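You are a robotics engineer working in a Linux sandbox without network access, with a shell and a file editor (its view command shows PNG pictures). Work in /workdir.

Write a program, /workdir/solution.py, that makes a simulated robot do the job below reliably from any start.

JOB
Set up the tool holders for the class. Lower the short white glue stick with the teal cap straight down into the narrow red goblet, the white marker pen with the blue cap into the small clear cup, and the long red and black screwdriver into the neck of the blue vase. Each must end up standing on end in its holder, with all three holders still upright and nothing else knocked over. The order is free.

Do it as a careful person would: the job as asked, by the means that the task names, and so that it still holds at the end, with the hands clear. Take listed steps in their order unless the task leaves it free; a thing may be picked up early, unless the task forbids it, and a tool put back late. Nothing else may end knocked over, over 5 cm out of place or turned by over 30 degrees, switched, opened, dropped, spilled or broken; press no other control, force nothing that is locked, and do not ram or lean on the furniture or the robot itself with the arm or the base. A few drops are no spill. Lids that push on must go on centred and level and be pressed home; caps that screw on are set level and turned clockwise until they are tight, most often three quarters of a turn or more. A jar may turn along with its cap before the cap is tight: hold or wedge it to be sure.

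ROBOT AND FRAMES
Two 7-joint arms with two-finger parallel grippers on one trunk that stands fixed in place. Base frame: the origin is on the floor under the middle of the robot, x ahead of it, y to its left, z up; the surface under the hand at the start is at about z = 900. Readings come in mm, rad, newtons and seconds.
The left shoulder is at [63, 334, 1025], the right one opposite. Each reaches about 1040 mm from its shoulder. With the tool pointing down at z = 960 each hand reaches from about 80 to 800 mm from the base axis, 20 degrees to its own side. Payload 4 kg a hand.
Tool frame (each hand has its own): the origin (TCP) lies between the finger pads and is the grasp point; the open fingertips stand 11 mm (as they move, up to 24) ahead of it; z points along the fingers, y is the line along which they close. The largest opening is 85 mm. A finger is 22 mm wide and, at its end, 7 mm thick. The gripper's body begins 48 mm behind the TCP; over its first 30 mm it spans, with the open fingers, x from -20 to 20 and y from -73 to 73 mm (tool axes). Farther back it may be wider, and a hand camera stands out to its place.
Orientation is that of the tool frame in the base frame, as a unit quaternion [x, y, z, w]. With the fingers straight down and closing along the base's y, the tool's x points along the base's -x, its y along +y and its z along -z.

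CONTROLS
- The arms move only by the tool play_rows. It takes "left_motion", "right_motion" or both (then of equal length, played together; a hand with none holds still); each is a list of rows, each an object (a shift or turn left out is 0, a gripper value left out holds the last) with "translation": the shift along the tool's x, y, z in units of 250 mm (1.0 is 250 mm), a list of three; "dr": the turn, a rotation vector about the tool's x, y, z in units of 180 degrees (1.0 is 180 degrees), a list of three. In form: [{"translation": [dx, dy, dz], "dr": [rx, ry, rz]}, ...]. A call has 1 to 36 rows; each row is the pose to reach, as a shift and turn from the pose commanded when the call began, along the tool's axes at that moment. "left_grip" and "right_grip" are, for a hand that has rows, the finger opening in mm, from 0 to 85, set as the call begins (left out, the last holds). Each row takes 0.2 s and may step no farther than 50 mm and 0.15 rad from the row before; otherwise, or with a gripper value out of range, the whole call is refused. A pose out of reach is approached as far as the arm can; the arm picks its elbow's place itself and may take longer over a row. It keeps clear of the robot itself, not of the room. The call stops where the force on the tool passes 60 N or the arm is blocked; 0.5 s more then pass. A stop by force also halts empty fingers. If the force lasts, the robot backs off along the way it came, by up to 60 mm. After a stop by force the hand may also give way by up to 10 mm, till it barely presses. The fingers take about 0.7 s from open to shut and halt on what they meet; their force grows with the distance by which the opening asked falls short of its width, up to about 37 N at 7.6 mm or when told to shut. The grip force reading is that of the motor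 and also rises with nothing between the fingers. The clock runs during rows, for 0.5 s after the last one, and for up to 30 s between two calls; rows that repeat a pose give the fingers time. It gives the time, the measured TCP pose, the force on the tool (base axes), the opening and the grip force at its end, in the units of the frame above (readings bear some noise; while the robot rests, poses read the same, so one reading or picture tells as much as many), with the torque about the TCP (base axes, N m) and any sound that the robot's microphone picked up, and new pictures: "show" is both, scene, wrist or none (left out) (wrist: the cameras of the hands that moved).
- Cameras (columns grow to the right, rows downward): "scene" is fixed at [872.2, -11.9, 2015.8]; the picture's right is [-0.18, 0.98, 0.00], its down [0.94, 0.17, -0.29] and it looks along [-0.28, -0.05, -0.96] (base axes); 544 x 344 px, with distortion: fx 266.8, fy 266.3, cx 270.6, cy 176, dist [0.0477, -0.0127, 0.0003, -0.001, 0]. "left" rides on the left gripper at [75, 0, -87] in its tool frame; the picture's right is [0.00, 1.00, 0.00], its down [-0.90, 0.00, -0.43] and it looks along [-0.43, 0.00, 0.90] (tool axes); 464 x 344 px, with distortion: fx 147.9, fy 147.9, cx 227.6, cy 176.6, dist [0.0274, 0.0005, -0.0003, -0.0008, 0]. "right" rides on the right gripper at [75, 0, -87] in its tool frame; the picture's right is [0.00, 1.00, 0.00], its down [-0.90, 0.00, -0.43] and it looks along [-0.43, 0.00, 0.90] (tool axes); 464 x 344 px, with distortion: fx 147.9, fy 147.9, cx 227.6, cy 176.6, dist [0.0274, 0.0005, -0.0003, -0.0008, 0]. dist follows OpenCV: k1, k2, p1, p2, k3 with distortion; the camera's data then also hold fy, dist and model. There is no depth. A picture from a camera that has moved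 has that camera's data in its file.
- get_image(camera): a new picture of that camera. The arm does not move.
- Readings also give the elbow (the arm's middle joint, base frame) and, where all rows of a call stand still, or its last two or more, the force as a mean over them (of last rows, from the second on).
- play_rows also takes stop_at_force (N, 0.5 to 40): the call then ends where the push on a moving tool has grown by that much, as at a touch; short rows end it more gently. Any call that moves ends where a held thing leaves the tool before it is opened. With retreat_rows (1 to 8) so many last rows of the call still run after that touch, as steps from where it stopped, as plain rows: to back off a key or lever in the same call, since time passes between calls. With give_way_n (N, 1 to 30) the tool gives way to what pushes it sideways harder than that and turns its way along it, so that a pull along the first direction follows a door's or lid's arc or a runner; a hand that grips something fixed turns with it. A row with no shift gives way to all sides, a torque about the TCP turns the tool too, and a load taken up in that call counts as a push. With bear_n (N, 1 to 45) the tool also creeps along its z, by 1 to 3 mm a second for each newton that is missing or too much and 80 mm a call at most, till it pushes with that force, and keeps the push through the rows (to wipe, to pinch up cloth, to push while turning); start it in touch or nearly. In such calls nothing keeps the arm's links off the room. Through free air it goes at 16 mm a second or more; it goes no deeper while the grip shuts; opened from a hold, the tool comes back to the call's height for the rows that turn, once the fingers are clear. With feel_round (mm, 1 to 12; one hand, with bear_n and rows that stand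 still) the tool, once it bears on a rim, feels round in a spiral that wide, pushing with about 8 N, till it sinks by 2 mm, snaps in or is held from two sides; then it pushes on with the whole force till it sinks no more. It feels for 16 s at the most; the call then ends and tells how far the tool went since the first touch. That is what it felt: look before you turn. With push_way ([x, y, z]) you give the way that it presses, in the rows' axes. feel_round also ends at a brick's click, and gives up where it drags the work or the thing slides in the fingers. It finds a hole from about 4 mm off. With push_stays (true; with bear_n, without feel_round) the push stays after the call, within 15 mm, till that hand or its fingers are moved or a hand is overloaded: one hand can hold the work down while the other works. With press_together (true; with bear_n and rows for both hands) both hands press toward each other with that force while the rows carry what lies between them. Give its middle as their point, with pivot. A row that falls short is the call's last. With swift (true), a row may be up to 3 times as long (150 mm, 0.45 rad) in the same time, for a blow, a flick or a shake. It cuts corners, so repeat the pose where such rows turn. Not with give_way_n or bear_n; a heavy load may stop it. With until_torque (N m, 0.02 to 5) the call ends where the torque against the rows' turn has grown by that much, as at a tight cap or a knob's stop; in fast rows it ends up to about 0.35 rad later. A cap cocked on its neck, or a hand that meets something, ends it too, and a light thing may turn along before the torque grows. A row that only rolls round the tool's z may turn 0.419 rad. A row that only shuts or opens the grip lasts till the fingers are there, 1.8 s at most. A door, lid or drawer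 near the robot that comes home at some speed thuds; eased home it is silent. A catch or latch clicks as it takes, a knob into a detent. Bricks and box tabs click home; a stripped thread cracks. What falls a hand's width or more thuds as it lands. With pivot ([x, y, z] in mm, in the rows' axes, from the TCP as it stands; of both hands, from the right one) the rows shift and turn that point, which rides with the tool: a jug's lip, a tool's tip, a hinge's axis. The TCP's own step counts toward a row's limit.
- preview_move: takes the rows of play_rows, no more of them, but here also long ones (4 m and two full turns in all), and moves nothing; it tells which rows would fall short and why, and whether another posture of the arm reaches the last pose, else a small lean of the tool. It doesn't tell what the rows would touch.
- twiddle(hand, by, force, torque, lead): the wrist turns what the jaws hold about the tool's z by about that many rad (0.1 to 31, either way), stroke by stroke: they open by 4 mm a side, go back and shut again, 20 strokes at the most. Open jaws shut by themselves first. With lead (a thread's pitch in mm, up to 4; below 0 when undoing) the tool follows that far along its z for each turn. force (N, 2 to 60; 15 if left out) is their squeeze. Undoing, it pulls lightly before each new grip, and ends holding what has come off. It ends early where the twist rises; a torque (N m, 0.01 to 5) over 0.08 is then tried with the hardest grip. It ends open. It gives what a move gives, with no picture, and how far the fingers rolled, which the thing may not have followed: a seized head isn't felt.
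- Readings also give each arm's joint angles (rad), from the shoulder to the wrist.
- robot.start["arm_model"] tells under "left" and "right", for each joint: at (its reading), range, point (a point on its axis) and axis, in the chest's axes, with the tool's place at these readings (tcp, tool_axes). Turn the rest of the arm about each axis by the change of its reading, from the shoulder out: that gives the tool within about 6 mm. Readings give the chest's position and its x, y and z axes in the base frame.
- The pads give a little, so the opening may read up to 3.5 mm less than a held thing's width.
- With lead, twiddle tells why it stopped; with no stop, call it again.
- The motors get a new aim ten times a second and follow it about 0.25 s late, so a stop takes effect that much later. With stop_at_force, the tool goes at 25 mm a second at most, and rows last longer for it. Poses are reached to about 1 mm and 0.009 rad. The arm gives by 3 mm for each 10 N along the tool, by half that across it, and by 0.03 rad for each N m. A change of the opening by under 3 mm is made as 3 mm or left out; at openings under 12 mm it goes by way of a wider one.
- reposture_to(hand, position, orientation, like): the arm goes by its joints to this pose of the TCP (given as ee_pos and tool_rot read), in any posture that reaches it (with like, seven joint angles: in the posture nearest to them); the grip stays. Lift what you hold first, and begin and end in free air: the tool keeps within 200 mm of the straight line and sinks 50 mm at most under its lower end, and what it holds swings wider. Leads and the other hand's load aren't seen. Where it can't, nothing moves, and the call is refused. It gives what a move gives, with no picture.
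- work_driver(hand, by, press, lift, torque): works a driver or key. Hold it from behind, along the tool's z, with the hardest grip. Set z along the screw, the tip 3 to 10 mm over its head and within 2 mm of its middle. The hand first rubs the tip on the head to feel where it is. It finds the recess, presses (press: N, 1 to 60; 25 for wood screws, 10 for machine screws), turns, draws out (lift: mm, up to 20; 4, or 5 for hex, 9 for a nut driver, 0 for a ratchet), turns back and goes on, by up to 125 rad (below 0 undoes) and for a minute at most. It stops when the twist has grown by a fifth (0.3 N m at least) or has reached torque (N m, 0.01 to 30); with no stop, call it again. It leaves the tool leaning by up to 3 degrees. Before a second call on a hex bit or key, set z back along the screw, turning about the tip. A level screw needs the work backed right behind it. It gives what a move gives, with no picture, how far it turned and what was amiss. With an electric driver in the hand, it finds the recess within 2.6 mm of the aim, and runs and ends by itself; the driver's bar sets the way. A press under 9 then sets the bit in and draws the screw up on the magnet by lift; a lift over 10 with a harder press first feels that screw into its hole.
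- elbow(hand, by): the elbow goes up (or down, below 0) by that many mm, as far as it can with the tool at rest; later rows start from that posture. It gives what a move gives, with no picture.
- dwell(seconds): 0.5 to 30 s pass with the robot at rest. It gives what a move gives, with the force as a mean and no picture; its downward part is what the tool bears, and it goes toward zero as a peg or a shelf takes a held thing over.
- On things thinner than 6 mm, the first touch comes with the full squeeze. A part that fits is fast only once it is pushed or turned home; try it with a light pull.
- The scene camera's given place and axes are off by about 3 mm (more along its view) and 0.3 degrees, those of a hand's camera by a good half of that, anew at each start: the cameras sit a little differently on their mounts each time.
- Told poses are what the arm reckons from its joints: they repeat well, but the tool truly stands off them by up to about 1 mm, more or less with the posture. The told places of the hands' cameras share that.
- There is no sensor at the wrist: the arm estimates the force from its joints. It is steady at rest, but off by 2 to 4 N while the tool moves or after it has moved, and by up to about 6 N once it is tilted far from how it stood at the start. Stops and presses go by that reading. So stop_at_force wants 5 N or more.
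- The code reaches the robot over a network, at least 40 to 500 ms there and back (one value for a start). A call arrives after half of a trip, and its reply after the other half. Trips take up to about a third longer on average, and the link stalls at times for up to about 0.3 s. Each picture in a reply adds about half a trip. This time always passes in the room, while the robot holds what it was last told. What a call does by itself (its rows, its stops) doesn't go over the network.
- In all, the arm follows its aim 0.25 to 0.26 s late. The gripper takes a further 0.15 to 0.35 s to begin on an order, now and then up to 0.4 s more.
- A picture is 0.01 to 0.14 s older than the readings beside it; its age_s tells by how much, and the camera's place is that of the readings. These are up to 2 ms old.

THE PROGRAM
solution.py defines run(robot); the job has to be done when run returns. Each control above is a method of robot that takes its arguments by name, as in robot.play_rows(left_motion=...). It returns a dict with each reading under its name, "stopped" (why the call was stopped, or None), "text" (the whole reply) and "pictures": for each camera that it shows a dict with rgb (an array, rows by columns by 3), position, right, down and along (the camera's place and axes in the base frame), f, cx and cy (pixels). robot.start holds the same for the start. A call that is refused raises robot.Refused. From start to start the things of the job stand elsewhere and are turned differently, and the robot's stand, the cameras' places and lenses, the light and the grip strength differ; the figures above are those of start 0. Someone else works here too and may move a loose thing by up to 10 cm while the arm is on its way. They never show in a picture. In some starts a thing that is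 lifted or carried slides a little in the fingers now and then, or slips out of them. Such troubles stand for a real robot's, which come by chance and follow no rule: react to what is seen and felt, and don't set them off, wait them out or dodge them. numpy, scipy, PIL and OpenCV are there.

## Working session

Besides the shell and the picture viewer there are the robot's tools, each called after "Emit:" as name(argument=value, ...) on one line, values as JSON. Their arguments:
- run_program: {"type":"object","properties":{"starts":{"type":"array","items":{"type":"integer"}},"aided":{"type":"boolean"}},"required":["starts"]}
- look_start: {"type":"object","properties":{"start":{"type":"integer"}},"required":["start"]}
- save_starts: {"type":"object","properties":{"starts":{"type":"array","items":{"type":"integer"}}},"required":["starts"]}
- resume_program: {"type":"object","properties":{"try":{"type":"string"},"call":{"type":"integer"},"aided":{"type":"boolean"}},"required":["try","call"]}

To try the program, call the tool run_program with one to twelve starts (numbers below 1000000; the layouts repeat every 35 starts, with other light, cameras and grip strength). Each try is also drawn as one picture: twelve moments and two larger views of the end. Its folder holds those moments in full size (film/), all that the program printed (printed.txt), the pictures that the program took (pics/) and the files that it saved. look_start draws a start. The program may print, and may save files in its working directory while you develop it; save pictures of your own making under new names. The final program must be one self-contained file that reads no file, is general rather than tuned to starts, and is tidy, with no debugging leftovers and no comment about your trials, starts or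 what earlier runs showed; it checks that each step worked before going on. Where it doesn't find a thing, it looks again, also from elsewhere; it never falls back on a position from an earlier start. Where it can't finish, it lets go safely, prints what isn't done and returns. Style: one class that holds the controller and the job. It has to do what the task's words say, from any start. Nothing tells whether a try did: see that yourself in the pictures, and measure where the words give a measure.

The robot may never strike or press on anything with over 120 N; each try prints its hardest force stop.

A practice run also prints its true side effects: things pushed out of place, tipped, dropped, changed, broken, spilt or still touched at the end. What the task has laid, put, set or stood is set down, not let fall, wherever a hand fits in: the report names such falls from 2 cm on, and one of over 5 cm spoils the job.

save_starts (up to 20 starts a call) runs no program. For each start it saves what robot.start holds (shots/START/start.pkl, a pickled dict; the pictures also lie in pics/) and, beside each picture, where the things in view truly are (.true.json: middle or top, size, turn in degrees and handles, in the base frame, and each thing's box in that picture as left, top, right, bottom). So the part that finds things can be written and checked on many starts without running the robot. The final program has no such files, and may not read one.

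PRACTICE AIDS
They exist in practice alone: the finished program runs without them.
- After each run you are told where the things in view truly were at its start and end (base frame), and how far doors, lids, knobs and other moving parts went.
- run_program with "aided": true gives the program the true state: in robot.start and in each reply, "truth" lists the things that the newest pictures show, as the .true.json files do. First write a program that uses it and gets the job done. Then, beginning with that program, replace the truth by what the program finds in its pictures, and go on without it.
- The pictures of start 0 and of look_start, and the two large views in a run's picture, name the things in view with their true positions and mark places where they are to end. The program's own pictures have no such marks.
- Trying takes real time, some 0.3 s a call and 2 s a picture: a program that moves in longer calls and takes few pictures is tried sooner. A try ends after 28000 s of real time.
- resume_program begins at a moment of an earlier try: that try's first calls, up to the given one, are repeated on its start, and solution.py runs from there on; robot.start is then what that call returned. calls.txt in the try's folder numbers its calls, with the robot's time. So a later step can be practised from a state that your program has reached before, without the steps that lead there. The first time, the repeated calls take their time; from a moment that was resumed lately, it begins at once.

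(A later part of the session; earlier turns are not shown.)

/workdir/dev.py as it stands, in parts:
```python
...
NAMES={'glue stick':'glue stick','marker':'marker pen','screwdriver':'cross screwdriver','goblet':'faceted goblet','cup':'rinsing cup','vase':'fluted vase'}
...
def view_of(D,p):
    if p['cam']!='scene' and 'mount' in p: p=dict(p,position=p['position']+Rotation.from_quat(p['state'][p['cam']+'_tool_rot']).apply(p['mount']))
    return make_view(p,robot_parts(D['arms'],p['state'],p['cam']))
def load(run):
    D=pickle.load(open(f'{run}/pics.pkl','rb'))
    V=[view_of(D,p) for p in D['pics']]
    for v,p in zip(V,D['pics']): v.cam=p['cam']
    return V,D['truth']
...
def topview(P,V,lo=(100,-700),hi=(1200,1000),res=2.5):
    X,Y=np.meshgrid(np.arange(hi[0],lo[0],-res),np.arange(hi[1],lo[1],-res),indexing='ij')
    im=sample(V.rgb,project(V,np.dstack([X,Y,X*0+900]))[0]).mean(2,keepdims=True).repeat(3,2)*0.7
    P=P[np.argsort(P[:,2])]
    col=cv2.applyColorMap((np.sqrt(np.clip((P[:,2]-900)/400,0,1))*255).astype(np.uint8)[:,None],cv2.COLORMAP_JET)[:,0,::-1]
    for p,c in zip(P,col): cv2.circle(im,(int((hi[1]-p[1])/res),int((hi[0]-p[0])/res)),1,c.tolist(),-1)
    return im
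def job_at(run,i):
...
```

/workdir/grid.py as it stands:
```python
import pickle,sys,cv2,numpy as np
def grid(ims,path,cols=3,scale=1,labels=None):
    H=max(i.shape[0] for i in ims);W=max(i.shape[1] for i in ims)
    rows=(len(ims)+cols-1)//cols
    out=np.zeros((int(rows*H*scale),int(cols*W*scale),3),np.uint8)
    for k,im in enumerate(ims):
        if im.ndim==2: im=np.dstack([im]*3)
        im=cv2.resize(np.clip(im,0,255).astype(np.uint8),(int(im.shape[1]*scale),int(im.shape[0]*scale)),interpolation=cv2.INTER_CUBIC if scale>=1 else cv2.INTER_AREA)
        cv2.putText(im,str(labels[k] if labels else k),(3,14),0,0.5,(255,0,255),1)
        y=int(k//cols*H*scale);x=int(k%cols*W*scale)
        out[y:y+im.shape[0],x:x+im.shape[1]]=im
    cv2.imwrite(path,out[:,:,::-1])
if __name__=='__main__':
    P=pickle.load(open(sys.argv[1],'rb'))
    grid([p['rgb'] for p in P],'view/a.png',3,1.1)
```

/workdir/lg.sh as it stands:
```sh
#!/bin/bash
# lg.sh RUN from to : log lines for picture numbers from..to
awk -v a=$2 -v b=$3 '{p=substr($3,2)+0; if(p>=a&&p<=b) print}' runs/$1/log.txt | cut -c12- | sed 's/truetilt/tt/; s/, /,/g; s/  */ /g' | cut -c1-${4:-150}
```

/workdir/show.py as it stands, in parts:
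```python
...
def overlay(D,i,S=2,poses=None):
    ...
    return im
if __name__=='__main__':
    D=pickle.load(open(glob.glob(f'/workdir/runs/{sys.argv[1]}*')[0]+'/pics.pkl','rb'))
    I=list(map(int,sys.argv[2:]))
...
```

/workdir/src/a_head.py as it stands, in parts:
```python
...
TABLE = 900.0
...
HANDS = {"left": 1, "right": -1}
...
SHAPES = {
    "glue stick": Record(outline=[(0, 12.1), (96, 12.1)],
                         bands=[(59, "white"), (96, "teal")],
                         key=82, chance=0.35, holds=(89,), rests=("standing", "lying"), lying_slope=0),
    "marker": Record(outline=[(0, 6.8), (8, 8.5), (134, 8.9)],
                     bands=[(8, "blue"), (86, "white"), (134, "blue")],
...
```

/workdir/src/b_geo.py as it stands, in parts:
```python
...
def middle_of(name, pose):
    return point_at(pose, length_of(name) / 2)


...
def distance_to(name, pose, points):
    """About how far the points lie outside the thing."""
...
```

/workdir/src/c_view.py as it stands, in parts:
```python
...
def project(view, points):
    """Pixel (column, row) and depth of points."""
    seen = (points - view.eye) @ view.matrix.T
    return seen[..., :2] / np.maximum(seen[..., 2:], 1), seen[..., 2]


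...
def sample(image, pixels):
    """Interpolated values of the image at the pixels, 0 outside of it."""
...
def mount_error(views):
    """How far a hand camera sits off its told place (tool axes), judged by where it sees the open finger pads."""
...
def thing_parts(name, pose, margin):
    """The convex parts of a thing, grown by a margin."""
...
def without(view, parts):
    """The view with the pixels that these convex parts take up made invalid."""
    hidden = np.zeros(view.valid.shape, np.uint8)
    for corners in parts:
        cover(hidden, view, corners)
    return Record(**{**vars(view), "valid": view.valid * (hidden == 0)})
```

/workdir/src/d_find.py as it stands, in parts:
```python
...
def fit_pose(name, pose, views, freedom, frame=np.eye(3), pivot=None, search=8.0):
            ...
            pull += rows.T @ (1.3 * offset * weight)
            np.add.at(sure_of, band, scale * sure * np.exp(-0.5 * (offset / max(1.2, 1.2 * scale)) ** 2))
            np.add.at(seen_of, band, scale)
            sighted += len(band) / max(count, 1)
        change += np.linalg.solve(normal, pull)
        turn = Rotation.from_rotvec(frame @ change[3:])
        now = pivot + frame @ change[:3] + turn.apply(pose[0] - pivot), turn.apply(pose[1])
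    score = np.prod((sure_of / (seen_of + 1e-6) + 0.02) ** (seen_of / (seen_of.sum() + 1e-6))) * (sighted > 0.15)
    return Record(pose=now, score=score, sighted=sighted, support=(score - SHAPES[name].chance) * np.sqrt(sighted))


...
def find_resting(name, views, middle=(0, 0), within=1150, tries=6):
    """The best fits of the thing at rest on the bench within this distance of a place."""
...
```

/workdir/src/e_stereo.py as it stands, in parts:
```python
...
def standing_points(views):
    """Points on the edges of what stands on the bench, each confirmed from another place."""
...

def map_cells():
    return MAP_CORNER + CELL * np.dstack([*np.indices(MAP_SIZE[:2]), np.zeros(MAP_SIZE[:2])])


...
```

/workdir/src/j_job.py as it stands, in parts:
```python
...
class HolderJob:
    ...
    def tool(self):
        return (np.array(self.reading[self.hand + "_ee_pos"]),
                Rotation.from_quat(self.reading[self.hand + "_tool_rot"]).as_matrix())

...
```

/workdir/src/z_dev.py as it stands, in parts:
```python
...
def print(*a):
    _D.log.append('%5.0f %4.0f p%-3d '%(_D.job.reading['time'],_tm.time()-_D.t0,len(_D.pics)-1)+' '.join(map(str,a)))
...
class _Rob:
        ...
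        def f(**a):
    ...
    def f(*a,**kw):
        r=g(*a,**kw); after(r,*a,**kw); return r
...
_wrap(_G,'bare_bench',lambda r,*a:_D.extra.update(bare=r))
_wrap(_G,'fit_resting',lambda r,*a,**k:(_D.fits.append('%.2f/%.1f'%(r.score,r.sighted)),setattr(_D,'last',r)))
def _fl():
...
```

```bash
cd /workdir
grep " find cup" runs/011_start3/log.txt | cut -c1-150
cat > t2.py <<'E'
exec(open('/workdir/dev.py').read())
ims=[]
for run,i in (('011_start2',29),('011_start3',33)):
    j,D=job_at(run,i)
    P=D['pics']
    n=[k for k in range(4,40) if len(P[k]['poses'])and P[k]['cam']!='scene']
    last={'011_start2':25,'011_start3':23}[run]
    V=[view_of(D,dict(p,mount=[q['mount'] for q in P[last+1:] if q['cam']==p['cam']][0])) for p in P[4:last+1]]
    poses=P[last+1]['poses']
    things=[part for name,pose in poses.items() for part in thing_parts(name,pose,7)]
    pts=standing_points([without(v,things) for v in V])
    for name,pose in poses.items(): pts=pts[distance_to(name,pose,pts)>15]
    pickle.dump(pts,open(f'/tmp/{run}.pts','wb'))
    ims.append(topview(pts,view_of(D,P[3]),lo=(250,-650),hi=(1250,650),res=2).astype(np.uint8))
grid(ims,'view/a.png',2,1)
E
python3 t2.py; grep -n "mount" runs/011_start3/log.txt | head -2
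```

```text
   11   10 p3    find cup 1 [0.8, 0.9, 0.62, 0.57] at [391, -45, 942] tilt 0 ERR [0.0, -0.1, -0.5] truetilt 0
   84   92 p23   find cup 21 [0.55, 0.7, 0.55, 0.49] at [695, 90, 945] tilt 0 ERR [304.2, 135.1, 1.8] truetilt 0
  699  839 p137  find cup 25 [0.73, 0.49, 0.49, 0.5] at [391, -44, 942] tilt 0 ERR [17.1, -25.5, -1.0] truetilt 0
 1115 1298 p214  find cup 25 [0.52, 0.5, 0.42, 0.48] at [611, 149, 943] tilt 0 ERR [236.6, 167.8, -0.2] truetilt 0
7:   43   39 p12   mount [0.3, -0.9, 1.5]
8:   84   77 p23   mount [-0.6, 1.2, -2.4]
```

View /workdir/view/a.png

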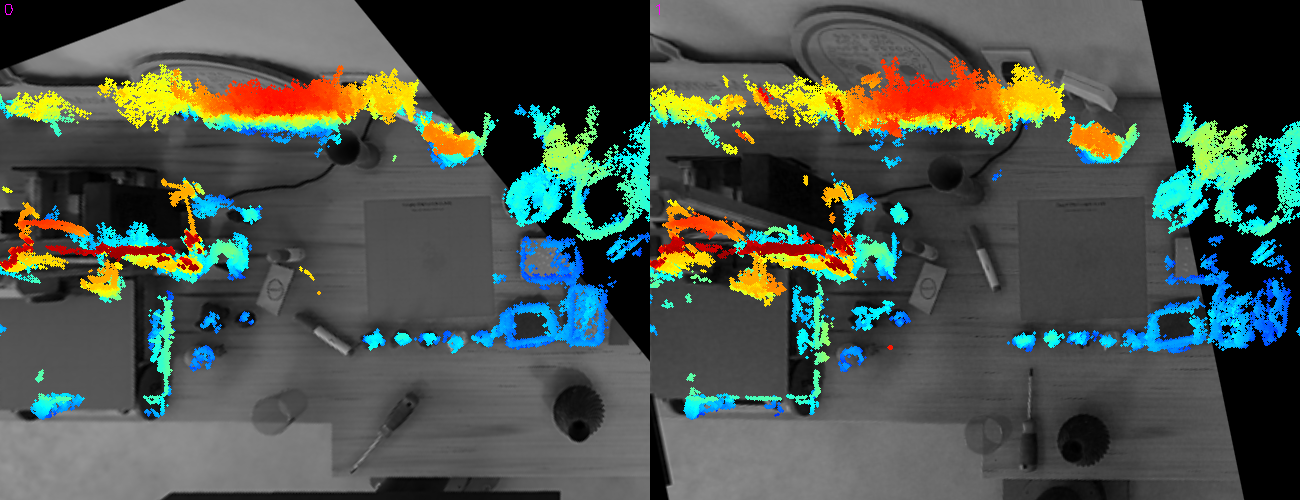

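```bash
cd /workdir && cat > show2.py <<'E'
# show2.py RUN:i RUN:j ... 
exec(open('/workdir/show.py').read().split("if __name__")[0])
ims=[];C={}
A=sys.argv[1:]
S=1.6 if len(A)<=4 else 1.1 if len(A)<=9 else 0.85
for a in A:
    r,i=a.split(':')
    if r not in C: C[r]=pickle.load(open(glob.glob(f'/workdir/runs/{r.replace("s","_start")}')[0]+'/pics.pkl','rb'))
    ims.append(overlay(C[r],int(i),S))
w=max(i.shape[1] for i in ims); ims=[np.pad(i,((0,0),(0,w-i.shape[1]),(0,0))) for i in ims]
grid(ims,'/workdir/view/a.png',2 if len(A)<=4 else 3 if len(A)<=9 else 4,1,A)
E
python3 show2.py 011s2:129 011s2:192 011s1:52 011s1:84
```

```text
(no output)
```

View /workdir/view/a.png

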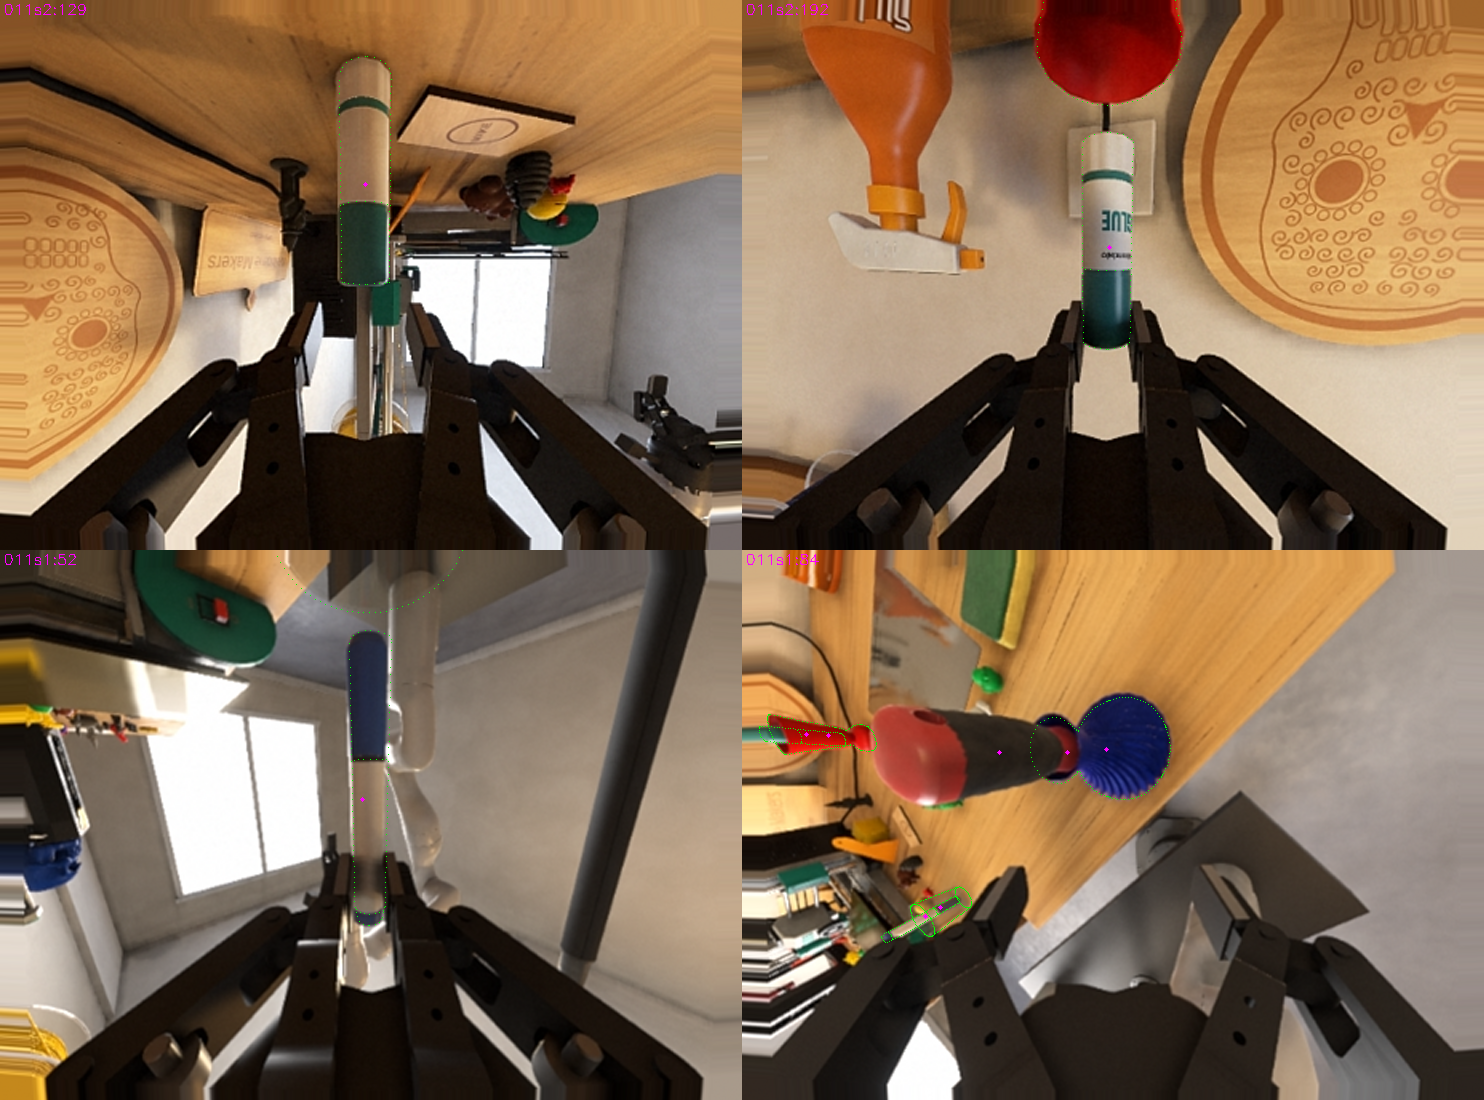

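```bash
cd /workdir && nproc && ls runs | tr '\n' ' ' && cat >> dev.py <<'E'
def survey_of(run):
    """scene view, calibrated hand views and truth of the first survey of a run"""
    D=pickle.load(open(run+'/pics.pkl','rb'));P=D['pics']
    if os.path.exists(run+'/log.txt'):
        last=[int(l.split()[2][1:]) for l in open(run+'/log.txt') if ' find vase' in l and int(l.split()[5])>1][0]
    else: last=len(P)-1
    P=P[3:last+1]
    V=[view_of(D,dict(p,mount=np.zeros(3))) for p in P]
    for h in HANDS:
        W=[v for v,p in zip(V,P) if p['cam']==h]
        for v,p in zip(V,P):
            if p['cam']==h: v.tool=np.array(p['state'][h+'_ee_pos']),Rotation.from_quat(p['state'][h+'_tool_rot']).as_matrix()
        if len(W)>3:
            e=mount_error(W)
            for v in W: v.eye+=v.tool[1]@e
    T=dict(D['truth']);T.update(P[-1].get('T',{}))
    return [v for v,p in zip(V,P) if p['cam']=='scene'][0],[v for v,p in zip(V,P) if p['cam']!='scene'],T
E
cat > t3.py <<'E'
exec(open('/workdir/dev.py').read())
from multiprocessing import Pool
cv2.setNumThreads(1)
def one(run):
    try: S,V,T=survey_of(run)
    except Exception as e: return run+' '+repr(e)
    out=run[-14:]
    t=T.get(NAMES['cup'])
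    for views in ([S],[S]+V):
        F=find_resting('cup',views)
        out+=' | '+' '.join(('*' if t and np.linalg.norm(middle_of('cup',f.pose)-t['centre'])<15 else '')+'%.2f/%.1f'%(f.score,f.sighted) for f in F[:3])
    poses={n:find_resting(n,[S]+V)[0].pose for n in SHAPES}
    things=[part for name,pose in poses.items() for part in thing_parts(name,pose,7)]
    pts=standing_points([without(v,things) for v in V])
    for name,pose in poses.items(): pts=pts[distance_to(name,pose,pts)>15]
    pickle.dump((pts,poses),open('/tmp/'+os.path.basename(run)+'.pts','wb'))
    return out
R=[r for r in sorted(glob.glob('/workdir/runs/0*')) if os.path.exists(r+'/pics.pkl') and int(os.path.basename(r)[:3])>=5]
with Pool(os.cpu_count()) as p: print('\n'.join(p.map(one,R,1)))
E
OMP_NUM_THREADS=1 OPENBLAS_NUM_THREADS=1 timeout 570 python3 t3.py
```

```text
2
003_start9 004_start0 005_start0 005_start12 005_start18 005_start9 006_start100 006_start103 006_start71 006_start73 006_start80 006_start84 006_start86 006_start87 006_start96 006_start97 007_start1 008_start1 009_start1 009_start2 009_start3 010_start3 011_start1 011_start2 011_start3 multiprocessing.pool.RemoteTraceback: 
"""
Traceback (most recent call last):
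  File "/workdir/t3.py", line 14, in one
    pts=standing_points([without(v,things) for v in V])
  File "/workdir/src/e_stereo.py", line 56, in standing_points
    points = np.concatenate(found)
ValueError: need at least one array to concatenate
"""

The above exception was the direct cause of the following exception:

Traceback (most recent call last):
  File "/workdir/t3.py", line 19, in <module>
    with Pool(os.cpu_count()) as p: print('\n'.join(p.map(one,R,1)))
                                                    ~~~~~^^^^^^^^^
ValueError: need at least one array to concatenate
```

```bash
cd /workdir && grep " find vase" runs/0{07,08,09,10}*/log.txt | cut -c1-90; ls /tmp/*.pts | wc -l
```

```text
runs/008_start1/log.txt:   11   11 p3    find vase 4 [0.7, 0.24, 0.17] at [305, -430, 977]
runs/008_start1/log.txt:   78   82 p24   find vase 25 [0.63] at [305, -432, 976] tilt 0 ER
runs/009_start1/log.txt:   11   10 p3    find vase 4 [0.72, 0.72, 0.27, 0.15] at [305, -42
runs/009_start1/log.txt:   78   92 p24   find vase 25 [0.67] at [305, -432, 976] tilt 0 ER
runs/009_start2/log.txt:   11   12 p3    find vase 4 [0.53] at [434, -511, 976] tilt 0 ERR
runs/009_start2/log.txt:   78   89 p25   find vase 26 [0.77] at [437, -512, 978] tilt 0 ER
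runs/009_start3/log.txt:   10   12 p3    find vase 4 [0.67, 0.67] at [376, -224, 976] tilt
runs/009_start3/log.txt:   70   81 p23   find vase 24 [0.54] at [377, -223, 977] tilt 0 ER
17grep: runs/010*/log.txt: No such file or directory
```

```bash
cd /workdir && sed -i 's/int(l.split()\[5\])>1\]/int(l.split()[5])>5]/' dev.py && sed -i "s/and int(os.path.basename(r)\[:3\])>=5\]/and int(os.path.basename(r)[:3]) in (5,6,9,11)]/; s/    poses={n:find/    if os.path.exists('\/tmp\/'+os.path.basename(run)+'.pts') and '011' not in run: return out\n    poses={n:find/" t3.py && OMP_NUM_THREADS=1 OPENBLAS_NUM_THREADS=1 timeout 570 python3 t3.py
```

```text
uns/005_start0 | *0.88/1.0 0.60/1.0 0.56/1.0 | *0.77/7.3 0.56/4.6 0.53/3.7
ns/005_start12 | 0.74/0.4 0.59/0.5 0.58/0.4 | *0.74/4.2 0.64/3.0 0.58/2.5
ns/005_start18 | *0.87/0.8 *0.58/0.7 0.47/0.6 | *0.70/5.3 0.53/4.0 0.41/5.0
uns/005_start9 | 0.71/0.9 0.67/0.7 0.74/0.4 | *0.76/2.9 0.51/2.5 0.64/0.4
s/006_start100 | 0.73/0.6 0.58/0.9 0.58/0.7 | *0.66/5.3 0.53/4.6 0.57/2.0
s/006_start103 | *0.83/1.0 0.90/0.5 0.71/0.6 | *0.77/7.9 0.59/1.5 0.43/3.1
ns/006_start71 | *0.83/0.9 0.76/0.8 0.84/0.5 | *0.71/3.3 0.57/4.6 0.44/4.1
ns/006_start73 | *0.74/0.8 *0.74/0.8 0.71/0.6 | *0.71/3.2 *0.68/3.1 0.53/7.5
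ns/006_start80 | *0.85/0.9 0.64/0.6 0.60/0.4 | *0.79/5.2 0.48/6.9 0.44/5.4
ns/006_start84 | *0.90/1.0 *0.90/1.0 0.77/0.5 | *0.80/4.8 0.50/4.4 0.53/3.2
ns/006_start86 | *0.73/1.0 0.88/0.5 0.81/0.4 | *0.75/5.3 0.51/2.4 0.52/1.8
ns/006_start87 | *0.82/1.0 0.66/0.4 0.52/0.4 | *0.79/5.0 0.62/0.9 0.45/4.5
ns/006_start96 | *0.78/1.0 0.59/0.9 0.82/0.2 | *0.70/4.0 0.49/4.0 0.46/5.9
ns/006_start97 | 0.70/0.4 0.72/0.3 0.60/0.7 | *0.67/4.0 0.51/5.9 0.52/2.9
uns/009_start1 | *0.86/1.0 0.65/0.6 0.63/0.4 | *0.80/3.8 0.48/7.6 0.57/0.8
uns/009_start2 | 0.77/0.5 0.64/0.7 0.53/0.8 | *0.75/5.7 0.51/8.0 0.49/9.1
uns/009_start3 | *0.73/0.8 *0.72/0.8 0.86/0.3 | 0.54/13.1 *0.69/3.7 0.56/9.4
uns/011_start1 | *0.86/1.0 0.66/0.6 0.68/0.4 | *0.77/3.8 0.50/8.8 0.47/7.7
uns/011_start2 | 0.78/0.5 0.64/0.7 0.58/0.6 | *0.76/5.9 0.50/12.5 0.50/8.1
uns/011_start3 | *0.80/0.8 0.90/0.3 0.62/0.7 | 0.55/13.1 *0.70/3.6 0.55/8.8
```

```bash
cd /workdir && python3 - <<'E'
import re
p='src/d_find.py';s=open(p).read()
s=s.replace("""    return Record(pose=now, score=score, sighted=sighted, support=(score - SHAPES[name].chance) * np.sqrt(sighted))""",
"""    support = (score - SHAPES[name].chance) * np.sqrt(min(sighted, 3))
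    return Record(pose=now, score=score, sighted=sighted, support=support)""")
open(p,'w').write(s)
p='src/e_stereo.py';s=open(p).read()
s=s.replace('''def map_cells():''','''def seen_through(points, views):
    """Which of the points the views look straight through, onto bare wood."""
    through, seen = np.zeros((2, len(points)))
    for view in views:
        pixels = project(view, points)[0]
        bare = cv2.erode(view.valid * (abs(view.tone) < [0.14, 0.2, 0.6]).all(2), np.ones((7, 7)))
        weight = 5 if view.eye[2] > TABLE + 800 else 1
        through += weight * sample(bare, pixels)
        seen += weight * sample(view.valid, pixels)
    return through > 0.15 * seen + 0.5


def map_cells():''')
open(p,'w').write(s)
E
cat > t4.py <<'E'
exec(open('/workdir/dev.py').read())
ims=[]
for r in sys.argv[1:]:
    S,V,T=survey_of('runs/'+r)
    pts,poses=pickle.load(open(f'/tmp/{r}.pts','rb'))
    bad=seen_through(pts,[S]+V)
    k=pts[~bad];k=k[cKDTree(k).query(k,[14])[0][:,0]<16]
    print(r,len(pts),bad.sum(),len(k))
    ims+=[topview(q,S,lo=(250,-650),hi=(1250,750),res=3).astype(np.uint8) for q in (k,pts[bad])]
grid(ims,'view/a.png',4,1)
E
python3 t4.py 011_start1 011_start2 011_start3 009_start2 009_start3 005_start9
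```

```text
011_start1 93706 16792 76502
011_start2 81814 13002 68268
011_start3 86360 13270 72357
009_start2 80037 12665 66769
009_start3 86633 12920 72943
005_start9 19815 3752 15724
```

View /workdir/view/a.png

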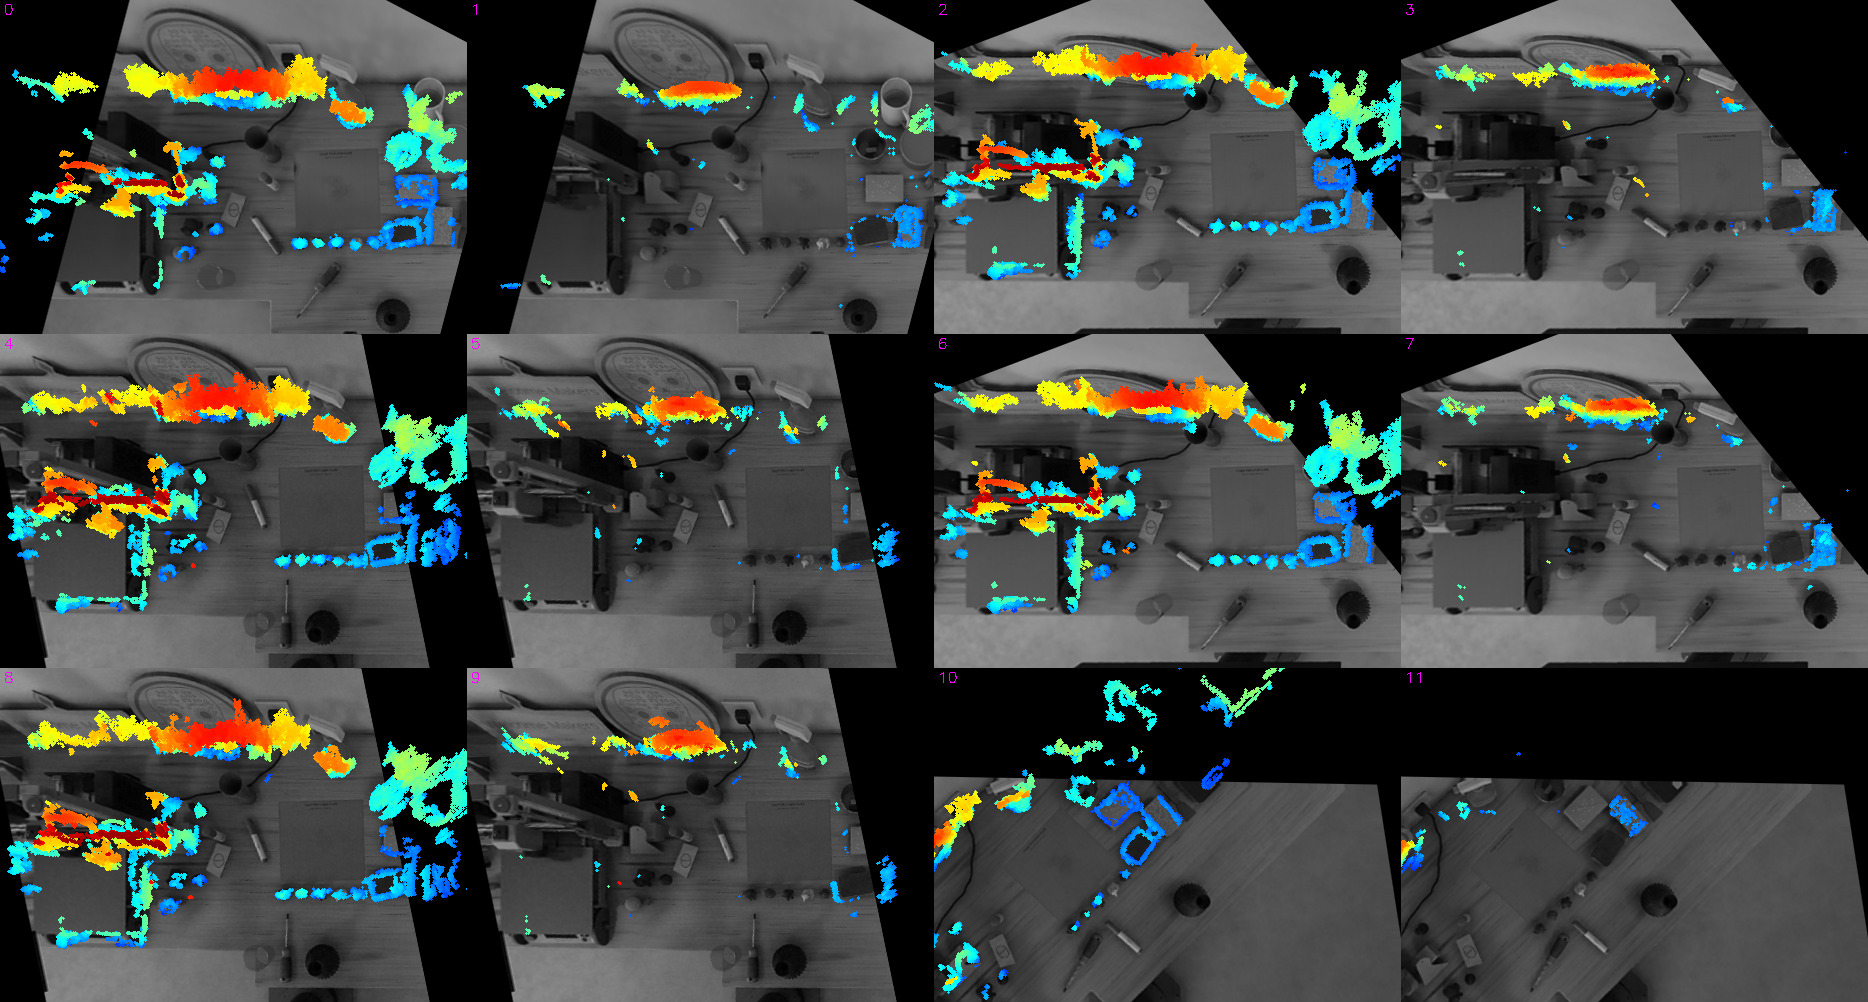

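```bash
cd /workdir; cat > t4.py <<'E'
exec(open('/workdir/dev.py').read())
for r in sys.argv[1:]:
    S,V,T=survey_of('runs/'+r)
    pts,poses=pickle.load(open(f'/tmp/{r}.pts','rb'))
    bad=seen_through(pts,[S]+V)
    k=pts[~bad];k=k[cKDTree(k).query(k,[14])[0][:,0]<16]
    idx=((k-k.min(0))/20).astype(int);g=np.zeros(idx.max(0)+1,bool);g[tuple(idx.T)]=1
    lab=ndimage.label(g,np.ones((3,3,3)))[0][tuple(idx.T)]
    print(r,[(int((lab==l).sum()),*np.round(k[lab==l].mean(0)).astype(int).tolist()) for l in np.unique(lab) if (lab==l).sum()<400 and np.linalg.norm(k[lab==l].mean(0)[:2])<950])
E
python3 t4.py 011_start1 011_start2 011_start3 009_start2 009_start3
```

```text
011_start1 [(232, 391, 499, 959), (109, 419, 271, 974), (71, 475, 741, 919), (225, 503, 186, 922), (134, 571, -606, 923), (239, 561, 104, 923), (16, 791, 350, 1013)]
011_start2 [(113, 589, 659, 935), (95, 615, 159, 922), (19, 749, 305, 1133)]
011_start3 [(349, 539, 247, 924), (16, 555, 169, 1191), (79, 788, 399, 996)]
009_start2 [(197, 620, -554, 924), (102, 590, 666, 932), (66, 615, 162, 925), (15, 599, 174, 1130)]
009_start3 [(369, 590, -709, 919), (34, 562, 178, 1187), (180, 587, 659, 935), (14, 608, 296, 1200), (22, 692, 425, 1235), (21, 918, -54, 917)]
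```

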